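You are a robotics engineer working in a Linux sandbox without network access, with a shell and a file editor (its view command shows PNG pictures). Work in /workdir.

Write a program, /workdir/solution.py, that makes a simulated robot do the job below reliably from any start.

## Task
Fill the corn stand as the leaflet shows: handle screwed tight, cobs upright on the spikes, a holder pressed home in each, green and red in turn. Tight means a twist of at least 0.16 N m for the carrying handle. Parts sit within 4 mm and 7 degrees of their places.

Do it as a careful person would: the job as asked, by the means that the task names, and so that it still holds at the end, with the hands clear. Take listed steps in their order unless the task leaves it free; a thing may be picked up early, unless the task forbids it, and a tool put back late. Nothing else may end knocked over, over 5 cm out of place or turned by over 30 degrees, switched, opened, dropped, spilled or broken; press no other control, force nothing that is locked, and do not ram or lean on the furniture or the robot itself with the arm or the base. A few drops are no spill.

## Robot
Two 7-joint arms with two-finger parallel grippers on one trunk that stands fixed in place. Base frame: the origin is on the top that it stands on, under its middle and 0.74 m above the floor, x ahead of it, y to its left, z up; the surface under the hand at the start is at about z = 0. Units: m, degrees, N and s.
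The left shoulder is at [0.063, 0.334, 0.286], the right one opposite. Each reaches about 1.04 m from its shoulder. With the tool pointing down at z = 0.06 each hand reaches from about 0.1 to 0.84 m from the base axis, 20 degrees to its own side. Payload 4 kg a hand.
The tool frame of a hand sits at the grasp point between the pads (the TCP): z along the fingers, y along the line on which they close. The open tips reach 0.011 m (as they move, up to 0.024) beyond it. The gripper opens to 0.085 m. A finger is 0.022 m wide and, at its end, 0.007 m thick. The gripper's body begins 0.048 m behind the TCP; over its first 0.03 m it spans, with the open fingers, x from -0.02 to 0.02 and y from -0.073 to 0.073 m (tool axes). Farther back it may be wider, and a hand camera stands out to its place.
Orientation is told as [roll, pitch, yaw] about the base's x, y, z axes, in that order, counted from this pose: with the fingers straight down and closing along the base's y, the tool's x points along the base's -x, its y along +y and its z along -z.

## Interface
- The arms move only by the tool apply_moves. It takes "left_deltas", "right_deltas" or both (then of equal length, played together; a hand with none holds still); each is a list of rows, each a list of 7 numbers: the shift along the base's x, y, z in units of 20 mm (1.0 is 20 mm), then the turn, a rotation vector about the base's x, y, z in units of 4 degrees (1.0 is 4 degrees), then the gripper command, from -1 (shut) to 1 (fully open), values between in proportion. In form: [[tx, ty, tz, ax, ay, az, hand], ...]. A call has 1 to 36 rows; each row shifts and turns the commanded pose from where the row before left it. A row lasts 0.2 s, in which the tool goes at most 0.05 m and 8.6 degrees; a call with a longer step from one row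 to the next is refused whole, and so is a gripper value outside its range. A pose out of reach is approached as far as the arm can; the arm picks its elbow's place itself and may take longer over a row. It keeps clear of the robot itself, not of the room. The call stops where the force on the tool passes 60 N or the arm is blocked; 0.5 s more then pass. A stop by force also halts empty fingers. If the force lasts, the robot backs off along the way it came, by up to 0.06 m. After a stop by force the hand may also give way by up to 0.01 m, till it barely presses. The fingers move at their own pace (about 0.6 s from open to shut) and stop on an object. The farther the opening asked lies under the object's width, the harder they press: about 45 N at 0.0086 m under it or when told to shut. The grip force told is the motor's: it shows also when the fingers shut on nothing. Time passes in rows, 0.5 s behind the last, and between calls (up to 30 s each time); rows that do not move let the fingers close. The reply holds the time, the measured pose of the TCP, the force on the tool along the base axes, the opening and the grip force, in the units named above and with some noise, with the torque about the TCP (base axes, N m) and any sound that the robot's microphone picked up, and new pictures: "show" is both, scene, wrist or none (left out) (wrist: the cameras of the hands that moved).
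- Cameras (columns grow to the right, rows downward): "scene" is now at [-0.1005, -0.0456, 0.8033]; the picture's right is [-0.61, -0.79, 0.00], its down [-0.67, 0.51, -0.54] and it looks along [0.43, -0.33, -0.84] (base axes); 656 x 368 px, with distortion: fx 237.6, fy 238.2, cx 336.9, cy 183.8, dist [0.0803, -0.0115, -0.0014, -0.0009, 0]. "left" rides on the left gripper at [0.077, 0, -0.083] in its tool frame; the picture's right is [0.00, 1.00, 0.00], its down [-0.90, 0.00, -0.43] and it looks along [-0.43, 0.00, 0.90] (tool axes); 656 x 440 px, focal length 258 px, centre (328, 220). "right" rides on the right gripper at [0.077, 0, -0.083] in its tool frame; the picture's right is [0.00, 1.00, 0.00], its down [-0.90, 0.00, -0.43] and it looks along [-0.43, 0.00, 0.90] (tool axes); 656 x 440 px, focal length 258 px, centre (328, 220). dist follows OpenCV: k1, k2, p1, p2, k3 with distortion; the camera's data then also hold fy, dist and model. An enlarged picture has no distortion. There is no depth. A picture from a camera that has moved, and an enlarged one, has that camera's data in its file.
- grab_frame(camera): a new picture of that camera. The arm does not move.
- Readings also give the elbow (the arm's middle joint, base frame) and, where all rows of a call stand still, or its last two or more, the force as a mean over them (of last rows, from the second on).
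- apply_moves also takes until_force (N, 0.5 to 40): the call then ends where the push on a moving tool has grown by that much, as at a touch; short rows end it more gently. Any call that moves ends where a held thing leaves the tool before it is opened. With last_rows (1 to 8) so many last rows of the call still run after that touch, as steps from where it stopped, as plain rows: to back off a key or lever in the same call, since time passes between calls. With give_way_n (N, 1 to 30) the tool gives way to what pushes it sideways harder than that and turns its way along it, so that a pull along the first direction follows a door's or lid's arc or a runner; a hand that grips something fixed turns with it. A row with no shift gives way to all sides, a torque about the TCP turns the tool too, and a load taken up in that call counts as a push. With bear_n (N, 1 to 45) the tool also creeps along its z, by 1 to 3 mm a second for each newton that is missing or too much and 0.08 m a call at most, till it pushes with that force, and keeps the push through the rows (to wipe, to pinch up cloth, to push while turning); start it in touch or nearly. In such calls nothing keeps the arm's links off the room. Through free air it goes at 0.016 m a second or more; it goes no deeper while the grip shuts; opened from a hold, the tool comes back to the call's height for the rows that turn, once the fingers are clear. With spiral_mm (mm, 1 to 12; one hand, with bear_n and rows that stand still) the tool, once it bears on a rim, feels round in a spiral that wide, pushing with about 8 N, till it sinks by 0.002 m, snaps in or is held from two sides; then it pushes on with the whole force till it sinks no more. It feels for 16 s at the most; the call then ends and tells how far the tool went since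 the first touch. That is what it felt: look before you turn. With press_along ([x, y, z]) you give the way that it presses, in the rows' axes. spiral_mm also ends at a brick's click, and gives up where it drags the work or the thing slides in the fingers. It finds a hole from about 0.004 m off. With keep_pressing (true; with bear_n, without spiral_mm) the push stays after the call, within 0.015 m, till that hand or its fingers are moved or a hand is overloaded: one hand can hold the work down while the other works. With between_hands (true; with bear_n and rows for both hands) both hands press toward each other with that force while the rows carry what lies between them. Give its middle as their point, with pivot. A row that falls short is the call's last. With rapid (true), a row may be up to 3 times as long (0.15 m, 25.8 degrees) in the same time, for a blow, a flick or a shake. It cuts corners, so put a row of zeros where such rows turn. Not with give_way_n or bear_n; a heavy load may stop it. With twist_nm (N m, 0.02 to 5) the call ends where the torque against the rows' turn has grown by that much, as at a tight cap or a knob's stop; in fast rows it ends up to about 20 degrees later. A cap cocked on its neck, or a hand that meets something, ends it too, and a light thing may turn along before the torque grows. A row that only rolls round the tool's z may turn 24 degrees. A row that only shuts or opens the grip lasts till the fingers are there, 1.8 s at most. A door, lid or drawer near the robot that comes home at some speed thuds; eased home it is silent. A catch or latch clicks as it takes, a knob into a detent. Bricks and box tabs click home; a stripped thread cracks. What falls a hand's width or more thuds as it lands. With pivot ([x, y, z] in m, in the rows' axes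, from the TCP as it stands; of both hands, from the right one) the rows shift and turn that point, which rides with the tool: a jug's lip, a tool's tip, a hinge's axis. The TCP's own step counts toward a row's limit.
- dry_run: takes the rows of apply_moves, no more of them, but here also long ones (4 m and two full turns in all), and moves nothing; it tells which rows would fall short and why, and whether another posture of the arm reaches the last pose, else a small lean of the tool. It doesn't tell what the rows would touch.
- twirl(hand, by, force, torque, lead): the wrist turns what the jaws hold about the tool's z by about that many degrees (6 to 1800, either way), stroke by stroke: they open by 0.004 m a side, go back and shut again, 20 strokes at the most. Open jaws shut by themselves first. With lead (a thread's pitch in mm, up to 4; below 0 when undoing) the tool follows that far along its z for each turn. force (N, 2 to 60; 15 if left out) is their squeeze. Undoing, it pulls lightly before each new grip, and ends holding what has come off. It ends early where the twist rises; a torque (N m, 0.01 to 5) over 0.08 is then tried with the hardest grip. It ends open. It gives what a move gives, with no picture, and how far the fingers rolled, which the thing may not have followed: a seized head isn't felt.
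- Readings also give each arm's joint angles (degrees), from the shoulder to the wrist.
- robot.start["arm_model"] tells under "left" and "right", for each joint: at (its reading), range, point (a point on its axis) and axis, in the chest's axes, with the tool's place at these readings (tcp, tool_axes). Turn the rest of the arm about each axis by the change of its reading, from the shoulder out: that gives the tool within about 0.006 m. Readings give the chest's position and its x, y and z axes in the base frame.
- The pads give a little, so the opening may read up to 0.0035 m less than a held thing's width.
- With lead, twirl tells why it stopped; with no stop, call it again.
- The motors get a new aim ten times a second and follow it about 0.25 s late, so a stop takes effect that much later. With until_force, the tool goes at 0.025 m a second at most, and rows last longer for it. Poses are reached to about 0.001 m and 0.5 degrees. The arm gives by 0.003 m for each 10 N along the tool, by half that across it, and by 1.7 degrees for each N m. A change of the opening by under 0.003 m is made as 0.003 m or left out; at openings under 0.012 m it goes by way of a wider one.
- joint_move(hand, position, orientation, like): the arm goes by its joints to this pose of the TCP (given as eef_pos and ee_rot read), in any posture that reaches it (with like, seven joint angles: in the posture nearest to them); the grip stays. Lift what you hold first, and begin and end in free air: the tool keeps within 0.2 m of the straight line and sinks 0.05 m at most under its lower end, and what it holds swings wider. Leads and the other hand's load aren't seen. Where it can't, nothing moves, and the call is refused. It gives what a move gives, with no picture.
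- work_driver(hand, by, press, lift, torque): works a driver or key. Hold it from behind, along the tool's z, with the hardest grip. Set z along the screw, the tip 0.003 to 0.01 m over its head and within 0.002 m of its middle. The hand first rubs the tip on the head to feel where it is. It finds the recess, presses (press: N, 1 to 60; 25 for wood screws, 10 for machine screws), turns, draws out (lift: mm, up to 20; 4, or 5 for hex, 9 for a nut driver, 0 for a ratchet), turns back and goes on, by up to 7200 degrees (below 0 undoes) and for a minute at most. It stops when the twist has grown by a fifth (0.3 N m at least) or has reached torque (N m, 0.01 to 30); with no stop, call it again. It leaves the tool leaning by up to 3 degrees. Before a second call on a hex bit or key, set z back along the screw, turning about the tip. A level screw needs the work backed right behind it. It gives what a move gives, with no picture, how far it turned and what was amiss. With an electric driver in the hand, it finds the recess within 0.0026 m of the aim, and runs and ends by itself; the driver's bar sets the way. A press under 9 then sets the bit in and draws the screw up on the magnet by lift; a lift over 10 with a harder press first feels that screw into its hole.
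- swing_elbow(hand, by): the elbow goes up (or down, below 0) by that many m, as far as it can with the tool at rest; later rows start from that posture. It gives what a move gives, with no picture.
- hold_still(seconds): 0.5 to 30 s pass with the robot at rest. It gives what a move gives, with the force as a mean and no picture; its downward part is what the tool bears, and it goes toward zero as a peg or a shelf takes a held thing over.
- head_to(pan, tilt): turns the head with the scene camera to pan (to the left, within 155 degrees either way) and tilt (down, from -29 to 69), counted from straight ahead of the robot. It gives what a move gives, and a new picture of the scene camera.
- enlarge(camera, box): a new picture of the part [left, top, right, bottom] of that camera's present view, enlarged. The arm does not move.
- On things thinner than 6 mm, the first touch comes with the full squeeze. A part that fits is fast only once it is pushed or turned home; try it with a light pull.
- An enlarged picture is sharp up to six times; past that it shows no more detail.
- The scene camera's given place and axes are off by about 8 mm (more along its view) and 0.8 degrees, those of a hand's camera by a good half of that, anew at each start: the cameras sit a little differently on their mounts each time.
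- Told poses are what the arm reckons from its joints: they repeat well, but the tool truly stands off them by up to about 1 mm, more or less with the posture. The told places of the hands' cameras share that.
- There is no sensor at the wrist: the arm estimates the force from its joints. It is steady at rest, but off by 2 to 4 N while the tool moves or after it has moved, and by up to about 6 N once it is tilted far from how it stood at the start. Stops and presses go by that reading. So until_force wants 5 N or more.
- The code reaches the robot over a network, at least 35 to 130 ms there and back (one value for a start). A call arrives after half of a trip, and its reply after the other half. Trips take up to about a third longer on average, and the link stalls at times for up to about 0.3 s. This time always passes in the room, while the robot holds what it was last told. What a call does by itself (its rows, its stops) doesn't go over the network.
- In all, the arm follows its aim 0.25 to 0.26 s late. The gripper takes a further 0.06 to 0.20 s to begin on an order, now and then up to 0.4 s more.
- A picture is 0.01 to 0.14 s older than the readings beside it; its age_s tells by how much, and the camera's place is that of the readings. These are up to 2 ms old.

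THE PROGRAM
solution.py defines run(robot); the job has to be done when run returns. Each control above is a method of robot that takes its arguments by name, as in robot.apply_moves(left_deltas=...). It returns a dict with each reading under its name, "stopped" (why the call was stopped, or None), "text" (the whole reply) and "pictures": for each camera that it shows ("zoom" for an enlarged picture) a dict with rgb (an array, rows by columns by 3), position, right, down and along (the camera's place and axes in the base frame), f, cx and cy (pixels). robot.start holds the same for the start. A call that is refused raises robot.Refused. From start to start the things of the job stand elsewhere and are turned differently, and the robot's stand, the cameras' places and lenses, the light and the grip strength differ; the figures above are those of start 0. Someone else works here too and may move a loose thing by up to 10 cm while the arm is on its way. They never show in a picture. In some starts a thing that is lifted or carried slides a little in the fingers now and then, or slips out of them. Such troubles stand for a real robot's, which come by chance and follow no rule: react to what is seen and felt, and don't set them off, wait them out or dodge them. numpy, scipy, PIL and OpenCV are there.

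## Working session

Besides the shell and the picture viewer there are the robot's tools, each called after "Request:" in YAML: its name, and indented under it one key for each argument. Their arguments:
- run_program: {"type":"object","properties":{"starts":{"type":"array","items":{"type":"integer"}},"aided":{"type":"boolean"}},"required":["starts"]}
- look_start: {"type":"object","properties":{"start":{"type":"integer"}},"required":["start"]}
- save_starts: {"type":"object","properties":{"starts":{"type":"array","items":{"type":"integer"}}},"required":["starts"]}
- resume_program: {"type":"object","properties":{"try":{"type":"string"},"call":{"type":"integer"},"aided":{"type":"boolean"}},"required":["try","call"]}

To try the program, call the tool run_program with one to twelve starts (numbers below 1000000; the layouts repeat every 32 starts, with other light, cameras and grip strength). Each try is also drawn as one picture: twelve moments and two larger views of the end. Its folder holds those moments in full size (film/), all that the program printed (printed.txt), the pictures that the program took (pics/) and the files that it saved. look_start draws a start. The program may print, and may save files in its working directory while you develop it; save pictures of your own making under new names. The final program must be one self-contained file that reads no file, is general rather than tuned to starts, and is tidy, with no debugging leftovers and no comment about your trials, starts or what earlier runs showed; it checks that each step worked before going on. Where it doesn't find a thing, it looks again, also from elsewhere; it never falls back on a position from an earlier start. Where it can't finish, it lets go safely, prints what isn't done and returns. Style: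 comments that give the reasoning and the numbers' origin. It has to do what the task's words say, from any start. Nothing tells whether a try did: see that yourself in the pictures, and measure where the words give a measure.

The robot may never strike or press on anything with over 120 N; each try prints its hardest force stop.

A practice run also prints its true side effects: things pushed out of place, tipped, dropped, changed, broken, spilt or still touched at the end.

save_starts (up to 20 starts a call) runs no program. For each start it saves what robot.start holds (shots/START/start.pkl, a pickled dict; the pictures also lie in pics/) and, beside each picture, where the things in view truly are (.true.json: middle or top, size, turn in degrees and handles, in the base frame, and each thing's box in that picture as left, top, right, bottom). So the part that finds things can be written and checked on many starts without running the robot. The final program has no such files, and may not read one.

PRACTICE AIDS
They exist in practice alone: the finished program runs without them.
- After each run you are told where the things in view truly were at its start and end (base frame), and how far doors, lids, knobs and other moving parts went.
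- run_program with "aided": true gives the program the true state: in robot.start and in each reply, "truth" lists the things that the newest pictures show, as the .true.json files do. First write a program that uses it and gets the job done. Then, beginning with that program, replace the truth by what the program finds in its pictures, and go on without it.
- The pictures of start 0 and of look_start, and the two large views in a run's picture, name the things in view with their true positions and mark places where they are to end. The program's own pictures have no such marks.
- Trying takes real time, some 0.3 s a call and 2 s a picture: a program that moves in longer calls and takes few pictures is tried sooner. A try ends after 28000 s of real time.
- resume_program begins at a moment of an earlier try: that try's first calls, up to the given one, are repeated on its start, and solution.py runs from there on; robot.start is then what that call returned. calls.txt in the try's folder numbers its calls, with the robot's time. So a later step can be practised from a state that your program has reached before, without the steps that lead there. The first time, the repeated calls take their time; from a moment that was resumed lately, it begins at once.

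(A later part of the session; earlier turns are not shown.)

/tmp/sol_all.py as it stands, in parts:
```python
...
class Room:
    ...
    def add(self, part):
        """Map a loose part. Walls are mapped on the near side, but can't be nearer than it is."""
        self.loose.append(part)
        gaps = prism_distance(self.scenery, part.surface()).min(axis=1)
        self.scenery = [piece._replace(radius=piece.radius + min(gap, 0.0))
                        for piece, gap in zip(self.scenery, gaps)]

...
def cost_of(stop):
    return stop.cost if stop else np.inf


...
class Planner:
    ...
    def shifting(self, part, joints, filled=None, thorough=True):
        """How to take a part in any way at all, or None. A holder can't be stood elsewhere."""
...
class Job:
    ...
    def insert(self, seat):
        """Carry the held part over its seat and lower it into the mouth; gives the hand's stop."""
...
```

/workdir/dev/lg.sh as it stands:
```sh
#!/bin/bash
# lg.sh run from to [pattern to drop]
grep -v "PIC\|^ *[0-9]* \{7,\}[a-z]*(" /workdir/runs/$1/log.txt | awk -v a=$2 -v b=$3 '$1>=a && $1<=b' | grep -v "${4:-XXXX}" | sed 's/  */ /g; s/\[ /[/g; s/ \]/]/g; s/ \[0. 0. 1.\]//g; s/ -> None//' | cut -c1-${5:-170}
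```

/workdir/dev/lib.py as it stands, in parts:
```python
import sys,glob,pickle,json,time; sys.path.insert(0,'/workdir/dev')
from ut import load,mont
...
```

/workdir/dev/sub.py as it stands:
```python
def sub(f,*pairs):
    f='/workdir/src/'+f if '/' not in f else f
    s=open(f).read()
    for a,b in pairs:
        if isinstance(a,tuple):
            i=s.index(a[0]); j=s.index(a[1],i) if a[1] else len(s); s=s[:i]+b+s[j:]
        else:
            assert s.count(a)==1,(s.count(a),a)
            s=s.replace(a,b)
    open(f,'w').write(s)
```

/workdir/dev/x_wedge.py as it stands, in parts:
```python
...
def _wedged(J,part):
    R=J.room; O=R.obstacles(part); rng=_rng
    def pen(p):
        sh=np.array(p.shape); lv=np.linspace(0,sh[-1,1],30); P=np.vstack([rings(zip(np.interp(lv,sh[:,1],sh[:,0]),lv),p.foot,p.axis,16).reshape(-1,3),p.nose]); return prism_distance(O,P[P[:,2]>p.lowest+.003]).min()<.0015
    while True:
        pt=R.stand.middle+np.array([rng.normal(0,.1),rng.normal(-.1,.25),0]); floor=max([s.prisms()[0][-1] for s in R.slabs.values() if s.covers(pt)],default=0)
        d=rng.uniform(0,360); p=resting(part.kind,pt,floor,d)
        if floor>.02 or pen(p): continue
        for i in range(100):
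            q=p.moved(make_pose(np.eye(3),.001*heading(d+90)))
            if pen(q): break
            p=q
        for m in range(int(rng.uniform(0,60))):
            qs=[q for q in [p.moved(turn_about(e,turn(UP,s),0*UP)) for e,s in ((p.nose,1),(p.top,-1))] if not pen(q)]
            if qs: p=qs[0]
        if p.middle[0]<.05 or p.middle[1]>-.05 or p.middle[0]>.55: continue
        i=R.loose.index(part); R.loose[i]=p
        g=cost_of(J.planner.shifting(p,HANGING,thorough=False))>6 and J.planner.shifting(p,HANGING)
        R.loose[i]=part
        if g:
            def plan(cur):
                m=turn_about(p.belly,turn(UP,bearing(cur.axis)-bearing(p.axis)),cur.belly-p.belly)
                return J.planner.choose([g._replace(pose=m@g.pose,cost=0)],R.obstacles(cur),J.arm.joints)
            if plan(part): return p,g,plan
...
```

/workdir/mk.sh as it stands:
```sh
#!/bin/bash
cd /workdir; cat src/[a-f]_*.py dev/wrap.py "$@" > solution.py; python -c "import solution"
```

```bash
cd /workdir/dev && (OMP_NUM_THREADS=1 nohup python t_cov.py > /tmp/cov.txt 2>&1 &) ; cd .. && python - <<'E'
import sys; sys.path.insert(0,'/workdir/dev')
from sub import sub
sub('/workdir/dev/x_wedge.py',("        g=cost_of(J.planner.shifting(p","        J.planner.knacks=[]; g=cost_of(J.planner.shifting(p"))
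E
./mk.sh dev/x_wedge.py
```

```text
(no output)
```

Request:
run_program:
  starts: [64,66,69,70]
  aided: true

```text
start 64: the program ran to its end; ended at 1794 s after 620 calls; force stops 0; side effects: none; picture: runs/035_start64/film.png
truly, at the start (base frame, m): corn stand middle [0.338, -0.382, 0.02], turned -5.0 degrees; corn cob middle [0.192, -0.054, 0.038], turned -88.0 degrees; corn cob middle [0.194, -0.122, 0.038], turned -48.0 degrees; corn cob middle [0.197, -0.19, 0.038], turned -8.0 degrees; corn cob middle [0.274, -0.051, 0.038], turned 32.0 degrees; corn cob middle [0.279, -0.187, 0.038], turned 72.0 degrees; corn cob middle [0.356, -0.048, 0.038], turned 112.0 degrees; corn cob middle [0.358, -0.116, 0.038], turned 152.0 degrees; corn cob middle [0.361, -0.184, 0.038], turned -168.0 degrees; carrying handle middle [0.37, -0.61, 0.101], turned 90.0 degrees; green corn holder middle [0.078, -0.517, 0.01], turned -102.0 degrees; green corn holder middle [0.171, -0.395, 0.01], turned -7.0 degrees; green corn holder middle [0.48, -0.603, 0.01], turned -100.0 degrees; green corn holder middle [0.089, -0.445, 0.01], turned -148.0 degrees; red corn holder middle [0.164, -0.63, 0.01], turned -171.0 degrees; red corn holder middle [0.14, -0.724, 0.01], turned 161.0 degrees
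truly, at the end (base frame, m): corn stand middle [0.338, -0.382, 0.02], turned -5.0 degrees; corn cob middle [0.306, -0.772, 0.021], turned -116.0 degrees; corn cob middle [0.194, -0.122, 0.038], turned -48.0 degrees; corn cob middle [0.197, -0.19, 0.038], turned -8.0 degrees; corn cob middle [0.274, -0.051, 0.038], turned 32.0 degrees; corn cob middle [0.279, -0.187, 0.038], turned 72.0 degrees; corn cob middle [0.356, -0.048, 0.038], turned 112.0 degrees; corn cob middle [0.358, -0.116, 0.038], turned 152.0 degrees; corn cob middle [0.361, -0.184, 0.038], turned -168.0 degrees; carrying handle middle [0.115, -0.846, 0.014], turned -18.0 degrees; green corn holder middle [0.239, -0.871, 0.01], turned 31.0 degrees; green corn holder middle [0.17, -0.392, 0.01], turned 79.0 degrees; green corn holder middle [0.48, -0.603, 0.01], turned -100.0 degrees; green corn holder middle [0.388, -0.823, 0.01], turned 178.0 degrees; red corn holder middle [0.239, -0.242, 0.01], turned 73.0 degrees; red corn holder middle [0.474, -0.732, 0.01], turned 131.0 degrees
   took sk180 le0 ro0 al0.0 ed0 in12 c0.0/0.0 op 15.5
t144 red [ 156. -425.    9.] sk225 le-34 ro0 al-1.0 ed3 in6 c4.3/4.9 op 21.1   took sk193 le-28 ro0 al-1.0 ed-5 in8 c4.6/6.4 op 21.5
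t226 green [ 215. -417.    9.] sk179 le38 ro-17 al-0.0 ed1 in14 c6.4/8.5 Trouble: the green part is not where it was seen
t348 green [ 240. -301.    9.] sk37 le-31 ro1 al-0.2 ed3 in10 c3.0/3.2 op 32.0   took sk37 le-31 ro1 al-0.2 ed3 in10 c2.9/3.1 op 31.7
t512 cob [ 374. -347.   29.] sk-1 le-1 ro0 al-0.9 ed1 in11 c1.0/1.1 op 42.9   took sk-1 le-1 ro0 al-0.9 ed1 in11 c1.0/1.1 op 43.2
t624 red [278. -94.  13.] sk163 le1 ro-0 al0.3 ed6 in4 c2.4/4.5 op 15.5   took sk-4 le1 ro-0 al-0.1 ed-6 in5 c1.2/3.5 op 15.5
t733 green [ 377. -263.    9.] sk41 le-0 ro-0 al-0.1 ed4 in15 c1.8/1.9 op 32.3   took sk41 le-0 ro-0 al-0.1 ed4 in15 c1.8/1.8 op 31.7
t798 cob [ 325. -433.   29.] sk2 le0 ro-0 al-1.0 ed5 in8 c1.2/1.2 op 42.9   took sk2 le0 ro-0 al-1.0 ed5 in8 c1.2/1.2 op 43.2
t934 handle [ 432. -730.   14.] sk-0 le-2 ro0 al-0.4 ed-3 in7 c0.5/0.5 op 11.9   took sk-0 le-2 ro0 al-0.4 ed-3 in7 c0.5/0.5 op 11.9
t1048 red [ 479. -139.    9.] sk-46 le-3 ro-0 al-0.0 ed-4 in7 c1.9/1.9 op 15.2   took sk0 le0 ro0 al0.0 ed0 in12 c0.0/0.0 op 15.2
t1135 cob [ 332. -329.   29.] sk3 le-12 ro-0 al-0.7 ed4 in11 c1.4/1.4 op 42.9   took sk3 le-12 ro-0 al-0.7 ed4 in11 c1.4/1.4 op 42.9
t1232 green [ 394. -914.    9.] sk311 le-26 ro-0 al0.5 ed2 in7 c4.2/5.0 op 31.7   took sk318 le-27 ro0 al0.9 ed2 in12 c3.9/4.1 op 22.1
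t1348 handle [ 366. -361.   22.] sk-0 le0 ro-0 al-0.2 ed4 in6 c0.4/0.6 op 11.6   took sk-0 le0 ro-0 al-0.2 ed4 in6 c0.4/0.6 op 11.6
t1444 red [ 249. -240.    9.] sk257 le2 ro-10 al0.6 ed-2 in15 c7.8/13.2 op 50.5Trouble: the red part can't be taken as planned
   took sk180 le0 ro0 al0.0 ed0 in12 c0.0/0.0 op 15.5
t1556 red [ 300. -416.   17.] sk183 le0 ro-0 al0.0 ed2 in5 c0.7/4.1 op 15.5   took sk180 le-0 ro-1 al-0.0 ed3 in4 c1.3/4.1 op 15.5
t1675 handle [ 527. -717.   14.] sk-1 le-24 ro3 al-0.5 ed-2 in12 c1.7/1.7 op 11.6   took sk-1 le-24 ro3 al-0.5 ed-2 in12 c1.7/1.8 op 11.9
Done: the handle is tight, and all cobs and holders show in their places.
t 1794 cpu 2209 pics 111

start 66: the program ran to its end; ended at 1898 s after 656 calls; force stops 0; side effects: none; picture: runs/035_start66/film.png
truly, at the start (base frame, m): corn stand middle [0.31, -0.37, 0.02], turned -90.0 degrees; corn cob middle [0.203, -0.042, 0.038], turned -89.0 degrees; corn cob middle [0.204, -0.11, 0.038], turned -49.0 degrees; corn cob middle [0.206, -0.178, 0.038], turned -9.0 degrees; corn cob middle [0.285, -0.041, 0.038], turned 31.0 degrees; corn cob middle [0.288, -0.177, 0.038], turned 71.0 degrees; corn cob middle [0.367, -0.039, 0.038], turned 111.0 degrees; corn cob middle [0.368, -0.107, 0.038], turned 151.0 degrees; corn cob middle [0.37, -0.175, 0.038], turned -169.0 degrees; carrying handle middle [0.37, -0.61, 0.101], turned 90.0 degrees; green corn holder middle [0.144, -0.463, 0.01], turned -147.0 degrees; green corn holder middle [0.513, -0.568, 0.01], turned -100.0 degrees; green corn holder middle [0.152, -0.686, 0.01], turned -122.0 degrees; green corn holder middle [0.128, -0.556, 0.01], turned -166.0 degrees; red corn holder middle [0.061, -0.519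, 0.01], turned -101.0 degrees; red corn holder middle [0.152, -0.392, 0.01], turned 142.0 degrees
truly, at the end (base frame, m): corn stand middle [0.31, -0.37, 0.02], turned -90.0 degrees; corn cob middle [0.203, -0.042, 0.038], turned -89.0 degrees; corn cob middle [0.204, -0.11, 0.038], turned -49.0 degrees; corn cob middle [0.206, -0.178, 0.038], turned -9.0 degrees; corn cob middle [0.285, -0.04, 0.038], turned 31.0 degrees; corn cob middle [0.288, -0.176, 0.038], turned 71.0 degrees; corn cob middle [0.367, -0.039, 0.038], turned 111.0 degrees; corn cob middle [0.368, -0.107, 0.038], turned 151.0 degrees; corn cob middle [0.148, -0.555, 0.021], turned 98.0 degrees; carrying handle middle [0.118, -0.82, 0.014], turned -91.0 degrees; green corn holder middle [0.45, -0.529, 0.01], turned -91.0 degrees; green corn holder middle [0.513, -0.568, 0.01], turned -100.0 degrees; green corn holder middle [0.152, -0.686, 0.01], turned -122.0 degrees; green corn holder middle [0.443, -0.426, 0.01], turned -160.0 degrees; red corn holder middle [0.45, -0.62, 0.01], turned 162.0 degrees; red corn holder middle [0.465, -0.295, 0.01], turned -88.0 degrees
t97 red [ 260. -372.   17.] sk1 le-21 ro-0 al-0.0 ed6 in5 c1.6/4.9 op 21.6   took sk-0 le-19 ro0 al-0.0 ed7 in4 c1.9/4.7 op 21.6
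t240 green [ 256. -336.   17.] sk-3 le-25 ro0 al-1.0 ed8 in3 c5.0/6.6 op 22.0   took sk2 le-21 ro2 al-0.8 ed6 in4 c3.3/6.4 op 22.0
t385 cob [ 112. -507.   21.] sk-5 le-47 ro0 al1.0 ed-0 in6 c3.0/3.0 op 38.8   took sk-5 le-47 ro0 al1.0 ed-0 in6 c3.0/3.0 op 38.8
t444 red [ 354. -448.   17.] sk1 le11 ro5 al-0.9 ed-1 in5 c2.9/6.8 op 21.6   took sk142 le-0 ro1 al-1.0 ed-6 in5 c3.3/4.1 op 21.6
t581 green [ 238. -241.    9.] sk-39 le4 ro-10 al0.0 ed-3 in12 c3.4/4.4 op 15.6   took sk1 le1 ro-15 al0.1 ed-4 in14 c2.3/3.2 op 15.6
t690 cob [ 170. -239.   21.] sk139 le44 ro-0 al1.0 ed-1 in6 c4.8/5.7 Trouble: the cob part slipped out of the fingers
t787 cob [ 420. -911.   21.] sk272 le-22 ro0 al0.0 ed-10 in1 c4.2/4.2 op 69.2   took sk271 le-23 ro0 al-0.0 ed-10 in4 c4.2/4.2 op 68.8
t938 handle [ 192. -411.   22.] sk-2 le-25 ro5 al-0.3 ed6 in4 c3.0/5.0 op 12.0   took sk0 le-22 ro4 al-0.2 ed4 in5 c1.8/3.6 op 12.0
t1066 red [ 167. -534.    9.] sk-23 le-2 ro4 al0.1 ed-5 in15 c1.8/2.8 op 15.6   took sk-23 le-2 ro4 al0.1 ed-5 in15 c1.8/2.8 op 15.6
t1122 cob [ 217. -903.   21.] sk30 le35 ro-0 al-1.0 ed3 in7 c3.9/4.0 op 46.0   took sk30 le35 ro-0 al-1.0 ed3 in7 c3.9/3.9 op 46.0
t1215 green [ 497. -488.    9.] sk47 le6 ro10 al-1.0 ed8 in12 c5.8/7.4 op 20.4   took sk45 le14 ro0 al-0.9 ed7 in10 c3.6/4.2 op 21.6
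t1321 handle [ 101. -267.   14.] sk-1 le-22 ro18 al0.1 ed3 in6 c3.7/4.5 op 31.6   took sk-0 le-26 ro14 al-0.0 ed2 in9 c2.7/3.6 op 31.6
t1503 red [ 372. -338.   17.] sk-5 le0 ro-1 al-0.0 ed-5 in4 c1.4/3.5 op 15.6   took sk-5 le0 ro-1 al-0.0 ed-5 in4 c1.4/3.5 op 15.6
t1570 handle [ 456. -244.   14.] sk-0 le-1 ro-1 al-0.4 ed3 in12 c0.6/0.6 op 11.6Trouble: the hand met something on its way down
   took sk-0 le-1 ro-1 al-0.4 ed3 in12 c0.6/1.2 op 11.6
t1819 handle [ 190. -864.   14.] sk-0 le33 ro0 al-0.3 ed5 in12 c1.4/1.4 op 11.6   took sk-0 le33 ro0 al-0.3 ed5 in12 c1.4/1.4 op 11.6
Done: the handle is tight, and all cobs and holders show in their places.
t 1898 cpu 1122 pics 121

start 69: the program ran to its end; ended at 2191 s after 747 calls; force stops 0; side effects: none; picture: runs/035_start69/film.png
truly, at the start (base frame, m): corn stand middle [0.09, -0.634, 0.02], turned -90.0 degrees; corn cob middle [0.198, -0.296, 0.038], turned -98.0 degrees; corn cob middle [0.188, -0.364, 0.038], turned -58.0 degrees; corn cob middle [0.178, -0.431, 0.038], turned -18.0 degrees; corn cob middle [0.279, -0.309, 0.038], turned 22.0 degrees; corn cob middle [0.259, -0.443, 0.038], turned 62.0 degrees; corn cob middle [0.361, -0.321, 0.038], turned 102.0 degrees; corn cob middle [0.351, -0.388, 0.038], turned 142.0 degrees; corn cob middle [0.341, -0.455, 0.038], turned -178.0 degrees; carrying handle middle [0.32, -0.86, 0.101], turned 90.0 degrees; green corn holder middle [0.247, -0.536, 0.01], turned -116.0 degrees; green corn holder middle [0.316, -0.655, 0.01], turned 100.0 degrees; green corn holder middle [0.378, -0.724, 0.01], turned 104.0 degrees; green corn holder middle [0.342, -1.022, 0.01], turned 77.0 degrees; red corn holder middle [0.288, -0.719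, 0.01], turned 82.0 degrees; red corn holder middle [0.269, -0.993, 0.01], turned -75.0 degrees
truly, at the end (base frame, m): corn stand middle [0.087, -0.634, 0.02], turned -91.0 degrees; corn cob middle [0.198, -0.296, 0.038], turned -98.0 degrees; corn cob middle [0.188, -0.364, 0.038], turned -58.0 degrees; corn cob middle [0.178, -0.431, 0.038], turned -18.0 degrees; corn cob middle [0.279, -0.308, 0.038], turned 22.0 degrees; corn cob middle [0.26, -0.443, 0.038], turned 62.0 degrees; corn cob middle [0.361, -0.32, 0.038], turned 102.0 degrees; corn cob middle [0.351, -0.388, 0.038], turned 142.0 degrees; corn cob middle [0.399, -0.703, 0.021], turned -40.0 degrees; carrying handle middle [0.091, -0.792, 0.014], turned 98.0 degrees; green corn holder middle [0.247, -0.536, 0.01], turned -116.0 degrees; green corn holder middle [0.316, -0.655, 0.01], turned 100.0 degrees; green corn holder middle [0.36, -0.551, 0.01], turned -13.0 degrees; green corn holder middle [0.436, -1.098, 0.01], turned 46.0 degrees; red corn holder middle [0.414, -0.614, 0.01], turned -7.0 degrees; red corn holder middle [0.045, -0.935, 0.01], turned 171.0 degrees
6 red [ 162. -649.   17.] sk-24 le-0 ro0 al0.3 ed-5 in5 c2.0/4.7 op 15.6   took sk-16 le3 ro0 al0.2 ed-7 in4 c2.3/4.3 op 15.6
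t199 green [  93. -818.    9.] sk88 le1 ro0 al0.0 ed1 in11 c2.7/2.7 op 50.7   took sk88 le1 ro0 al0.0 ed1 in11 c2.7/2.7 op 50.7
t316 cob [  243. -1023.    21.] sk37 le0 ro-2 al-0.9 ed5 in8 c3.3/3.6 op 44.7   took sk43 le-6 ro-3 al-1.0 ed4 in14 c3.9/4.0 op 44.7
t421 red [ 130. -557.   17.] sk-9 le-19 ro2 al0.1 ed1 in15 c1.7/6.7 op 22.1   took sk-9 le-19 ro2 al0.1 ed1 in15 c1.7/6.7 op 20.8
t514 green [ 198. -494.    9.] sk134 le9 ro3 al-0.1 ed6 in11 c3.0/4.0 op 15.6   took sk-11 le-21 ro-1 al0.1 ed-6 in8 c1.5/2.2 op 15.6
t616 cob [  97. -496.   21.] sk46 le-32 ro0 al-0.0 ed2 in10 c3.6/3.6 Trouble: the cob part slipped out of the fingers
t761 cob [  67. -803.   21.] sk14 le-1 ro-0 al-1.0 ed2 in16 c1.8/1.8 op 42.4   took sk14 le-1 ro-0 al-1.0 ed2 in16 c1.8/2.1 op 42.4
t899 handle [  121. -1082.    14.] sk0 le1 ro12 al-0.1 ed-2 in8 c1.5/1.5 Trouble: the handle part can't be taken as planned
Trouble: the hand met something on its way down
t1067 handle [   55. -1184.    14.] sk-47 le-48 ro0 al0.8 ed-10 in5 c11.1/16.4 Trouble: the fingers shut on nothing
   took sk180 le0 ro0 al0.0 ed0 in12 c0.0/1.3 op 28.9
t1239 handle [ 146. -863.   14.] sk-0 le-4 ro-20 al0.1 ed1 in5 c3.6/5.9 op 31.7   took sk-0 le4 ro8 al-0.8 ed2 in6 c2.2/3.6 op 12.0
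t1424 red [  54. -852.    9.] sk-48 le-8 ro0 al0.1 ed-5 in8 c2.4/2.5 op 15.1   took sk0 le-15 ro0 al0.0 ed0 in12 c0.7/0.8 op 15.1
t1493 cob [ 147. -806.   21.] sk-30 le-3 ro-1 al0.9 ed-4 in9 c2.8/3.0 op 37.7   took sk-30 le-3 ro-1 al0.9 ed-4 in9 c2.6/2.6 op 39.3
t1568 green [  85. -259.    9.] sk280 le-38 ro0 al0.2 ed-7 in15 c5.7/7.7 op 50.4   took sk-47 le-50 ro-0 al1.0 ed1 in9 c5.2/8.0 op 15.6
t1709 handle [  230. -1140.    14.] sk1 le42 ro1 al-0.1 ed-1 in7 c1.8/1.8 op 32.0Trouble: the arm fell short
t1893 handle [ 133. -886.   14.] sk0 le0 ro-0 al-0.3 ed2 in14 c0.4/0.4 op 11.7   took sk0 le0 ro-0 al-0.3 ed2 in14 c0.4/0.4 op 11.7
t1975 red [ 203. -696.    9.] sk-36 le1 ro-0 al0.0 ed-4 in12 c1.5/1.5 Trouble: the red part can't be taken as planned
t1989 red [ 142. -481.    9.] sk222 le-19 ro-0 al-0.8 ed-3 in8 c3.7/4.7 op 21.6   took sk198 le-26 ro-0 al-0.6 ed-7 in9 c2.5/2.9 op 22.1
t2102 handle [  54. -767.   14.] sk0 le-2 ro-0 al-0.6 ed1 in7 c0.7/0.7 op 11.7   took sk0 le-2 ro-0 al-0.6 ed1 in7 c0.7/0.7 op 11.7
Done: the handle is tight, and all cobs and holders show in their places.
t 2191 cpu 643 pics 155

start 70: the program ran to its end; ended at 1609 s after 567 calls; force stops 0; side effects: none; picture: runs/035_start70/film.png
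truly, at the start (base frame, m): corn stand middle [0.31, -0.57, 0.02], turned -90.0 degrees; corn cob middle [0.219, -0.254, 0.038], turned -90.0 degrees; corn cob middle [0.219, -0.322, 0.038], turned -50.0 degrees; corn cob middle [0.218, -0.39, 0.038], turned -10.0 degrees; corn cob middle [0.301, -0.255, 0.038], turned 30.0 degrees; corn cob middle [0.3, -0.391, 0.038], turned 70.0 degrees; corn cob middle [0.383, -0.255, 0.038], turned 110.0 degrees; corn cob middle [0.383, -0.323, 0.038], turned 150.0 degrees; corn cob middle [0.382, -0.391, 0.038], turned -170.0 degrees; carrying handle middle [0.37, -0.81, 0.101], turned 90.0 degrees; green corn holder middle [0.462, -0.627, 0.01], turned -71.0 degrees; green corn holder middle [0.472, -0.834, 0.01], turned -36.0 degrees; green corn holder middle [0.335, -0.702, 0.01], turned -67.0 degrees; green corn holder middle [0.244, -0.981, 0.01], turned -32.0 degrees; red corn holder middle [0.459, -0.526, 0.01], turned 38.0 degrees; red corn holder middle [0.097, -0.598, 0.01], turned 70.0 degrees
truly, at the end (base frame, m): corn stand middle [0.31, -0.57, 0.02], turned -90.0 degrees; corn cob middle [0.219, -0.254, 0.038], turned -90.0 degrees; corn cob middle [0.219, -0.322, 0.038], turned -50.0 degrees; corn cob middle [0.218, -0.39, 0.038], turned -10.0 degrees; corn cob middle [0.301, -0.255, 0.038], turned 30.0 degrees; corn cob middle [0.3, -0.391, 0.038], turned 70.0 degrees; corn cob middle [0.383, -0.255, 0.038], turned 110.0 degrees; corn cob middle [0.383, -0.323, 0.038], turned 150.0 degrees; corn cob middle [0.117, -0.963, 0.021], turned -83.0 degrees; carrying handle middle [0.261, -1.012, 0.014], turned 154.0 degrees; green corn holder middle [0.462, -0.627, 0.01], turned -71.0 degrees; green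 corn holder middle [0.472, -0.834, 0.01], turned -36.0 degrees; green corn holder middle [0.335, -0.702, 0.01], turned -67.0 degrees; green corn holder middle [0.5, -0.237, 0.01], turned -51.0 degrees; red corn holder middle [0.087, -0.693, 0.01], turned -70.0 degrees; red corn holder middle [0.085, -0.799, 0.01], turned 90.0 degrees
t84 red [ 440. -815.    9.] sk35 le-11 ro-0 al0.1 ed3 in7 c1.9/3.2 op 22.1   took sk13 le-7 ro-2 al-0.2 ed4 in7 c1.3/1.6 op 22.1
   took sk0 le0 ro0 al0.0 ed0 in12 c0.0/0.0 op 15.1
t219 green [ 406. -479.    9.] sk-29 le-1 ro0 al0.2 ed-4 in16 c1.5/1.5 op 15.5   took sk-29 le-1 ro0 al0.2 ed-4 in16 c1.5/2.5 op 15.5
t337 cob [  206. -1115.    21.] sk260 le-25 ro-0 al0.0 ed-7 in8 c4.2/4.3 op 68.5   took sk265 le-24 ro0 al-0.0 ed-10 in8 c4.2/4.2 op 68.5
t423 red [ 418. -498.    9.] sk-48 le-1 ro-0 al0.1 ed-4 in10 c2.0/2.0 op 15.5   took sk-7 le-0 ro-0 al0.0 ed-5 in7 c0.5/0.5 op 15.5
t489 green [ 387. -598.   17.] sk-3 le-1 ro1 al-0.4 ed5 in5 c1.1/3.5 op 21.6   took sk-3 le-1 ro1 al-0.4 ed5 in5 c1.1/3.5 op 21.6
t556 cob [ 156. -884.   21.] sk0 le-1 ro-0 al0.9 ed-2 in11 c0.9/0.9 op 39.7   took sk0 le-1 ro-0 al0.9 ed-2 in11 c0.9/0.9 op 39.7
t690 handle [  437. -1078.    14.] sk-2 le-17 ro16 al-0.0 ed1 in10 c2.9/2.9 op 31.5   took sk-2 le-17 ro16 al-0.0 ed1 in10 c2.9/2.9 op 31.5
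t798 red [  369. -1005.     9.] sk102 le8 ro2 al-0.0 ed1 in6 c4.3/7.0 op 50.0   took sk102 le8 ro5 al-0.1 ed1 in8 c4.3/6.5 op 50.0
t892 cob [ 269. -600.   29.] sk2 le0 ro0 al-0.9 ed2 in12 c1.0/1.0 op 42.8   took sk2 le0 ro0 al-0.9 ed2 in12 c1.0/1.0 op 43.3
t1011 green [ 496. -582.    9.] sk-44 le2 ro-0 al0.2 ed-5 in6 c2.3/3.5 op 15.5   took sk-7 le1 ro0 al0.6 ed-4 in7 c1.0/1.1 op 15.5
t1076 handle [ 447. -744.   14.] sk-4 le-21 ro4 al-0.3 ed4 in7 c2.1/2.1 op 12.0   took sk-4 le-21 ro4 al-0.3 ed4 in7 c2.1/2.5 op 12.0
t1206 red [ 411. -755.    9.] sk85 le0 ro-0 al0.0 ed4 in9 c3.6/5.8 op 50.8   took sk84 le1 ro0 al0.1 ed4 in13 c3.7/5.7 op 50.8
t1300 handle [  290. -1073.    14.] sk1 le-3 ro12 al-0.0 ed0 in8 c1.7/1.7 Trouble: the handle part slipped out of the fingers
t1490 handle [ 323. -980.   14.] sk-0 le-0 ro1 al-0.1 ed2 in7 c0.2/0.2 op 31.5   took sk-0 le-0 ro1 al-0.1 ed2 in7 c0.2/0.2 op 31.5
Done: the handle is tight, and all cobs and holders show in their places.
t 1609 cpu 420 pics 101
```

```bash
cat /tmp/cov.txt
```

```text
('cob', 'col') 2 dear 0 none []
('cob', 'furn') 67 dear 0 none []
('cob', 'leaf') 13 dear 0 none []
('cob', 'plate') 1 dear 0 none []
('cob', 'wall') 5 dear 0 none []
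('handle', 'col') 1 dear 0 none []
('handle', 'furn') 36 dear 0 none []
('handle', 'leaf') 5 dear 0 none []
('handle', 'plate') 11 dear 0 none []
('handle', 'wall') 3 dear 1 none []
('red', 'col') 1 dear 0 none [224]
('red', 'furn') 67 dear 18 none [56, 98, 163, 212, 218]
('red', 'leaf') 11 dear 2 none []
('red', 'plate') 6 dear 0 none [43, 97, 164, 166, 173, 210]
('red', 'wall') 3 dear 0 none [103]
time 13.88674019636779 68.61018300056458
```

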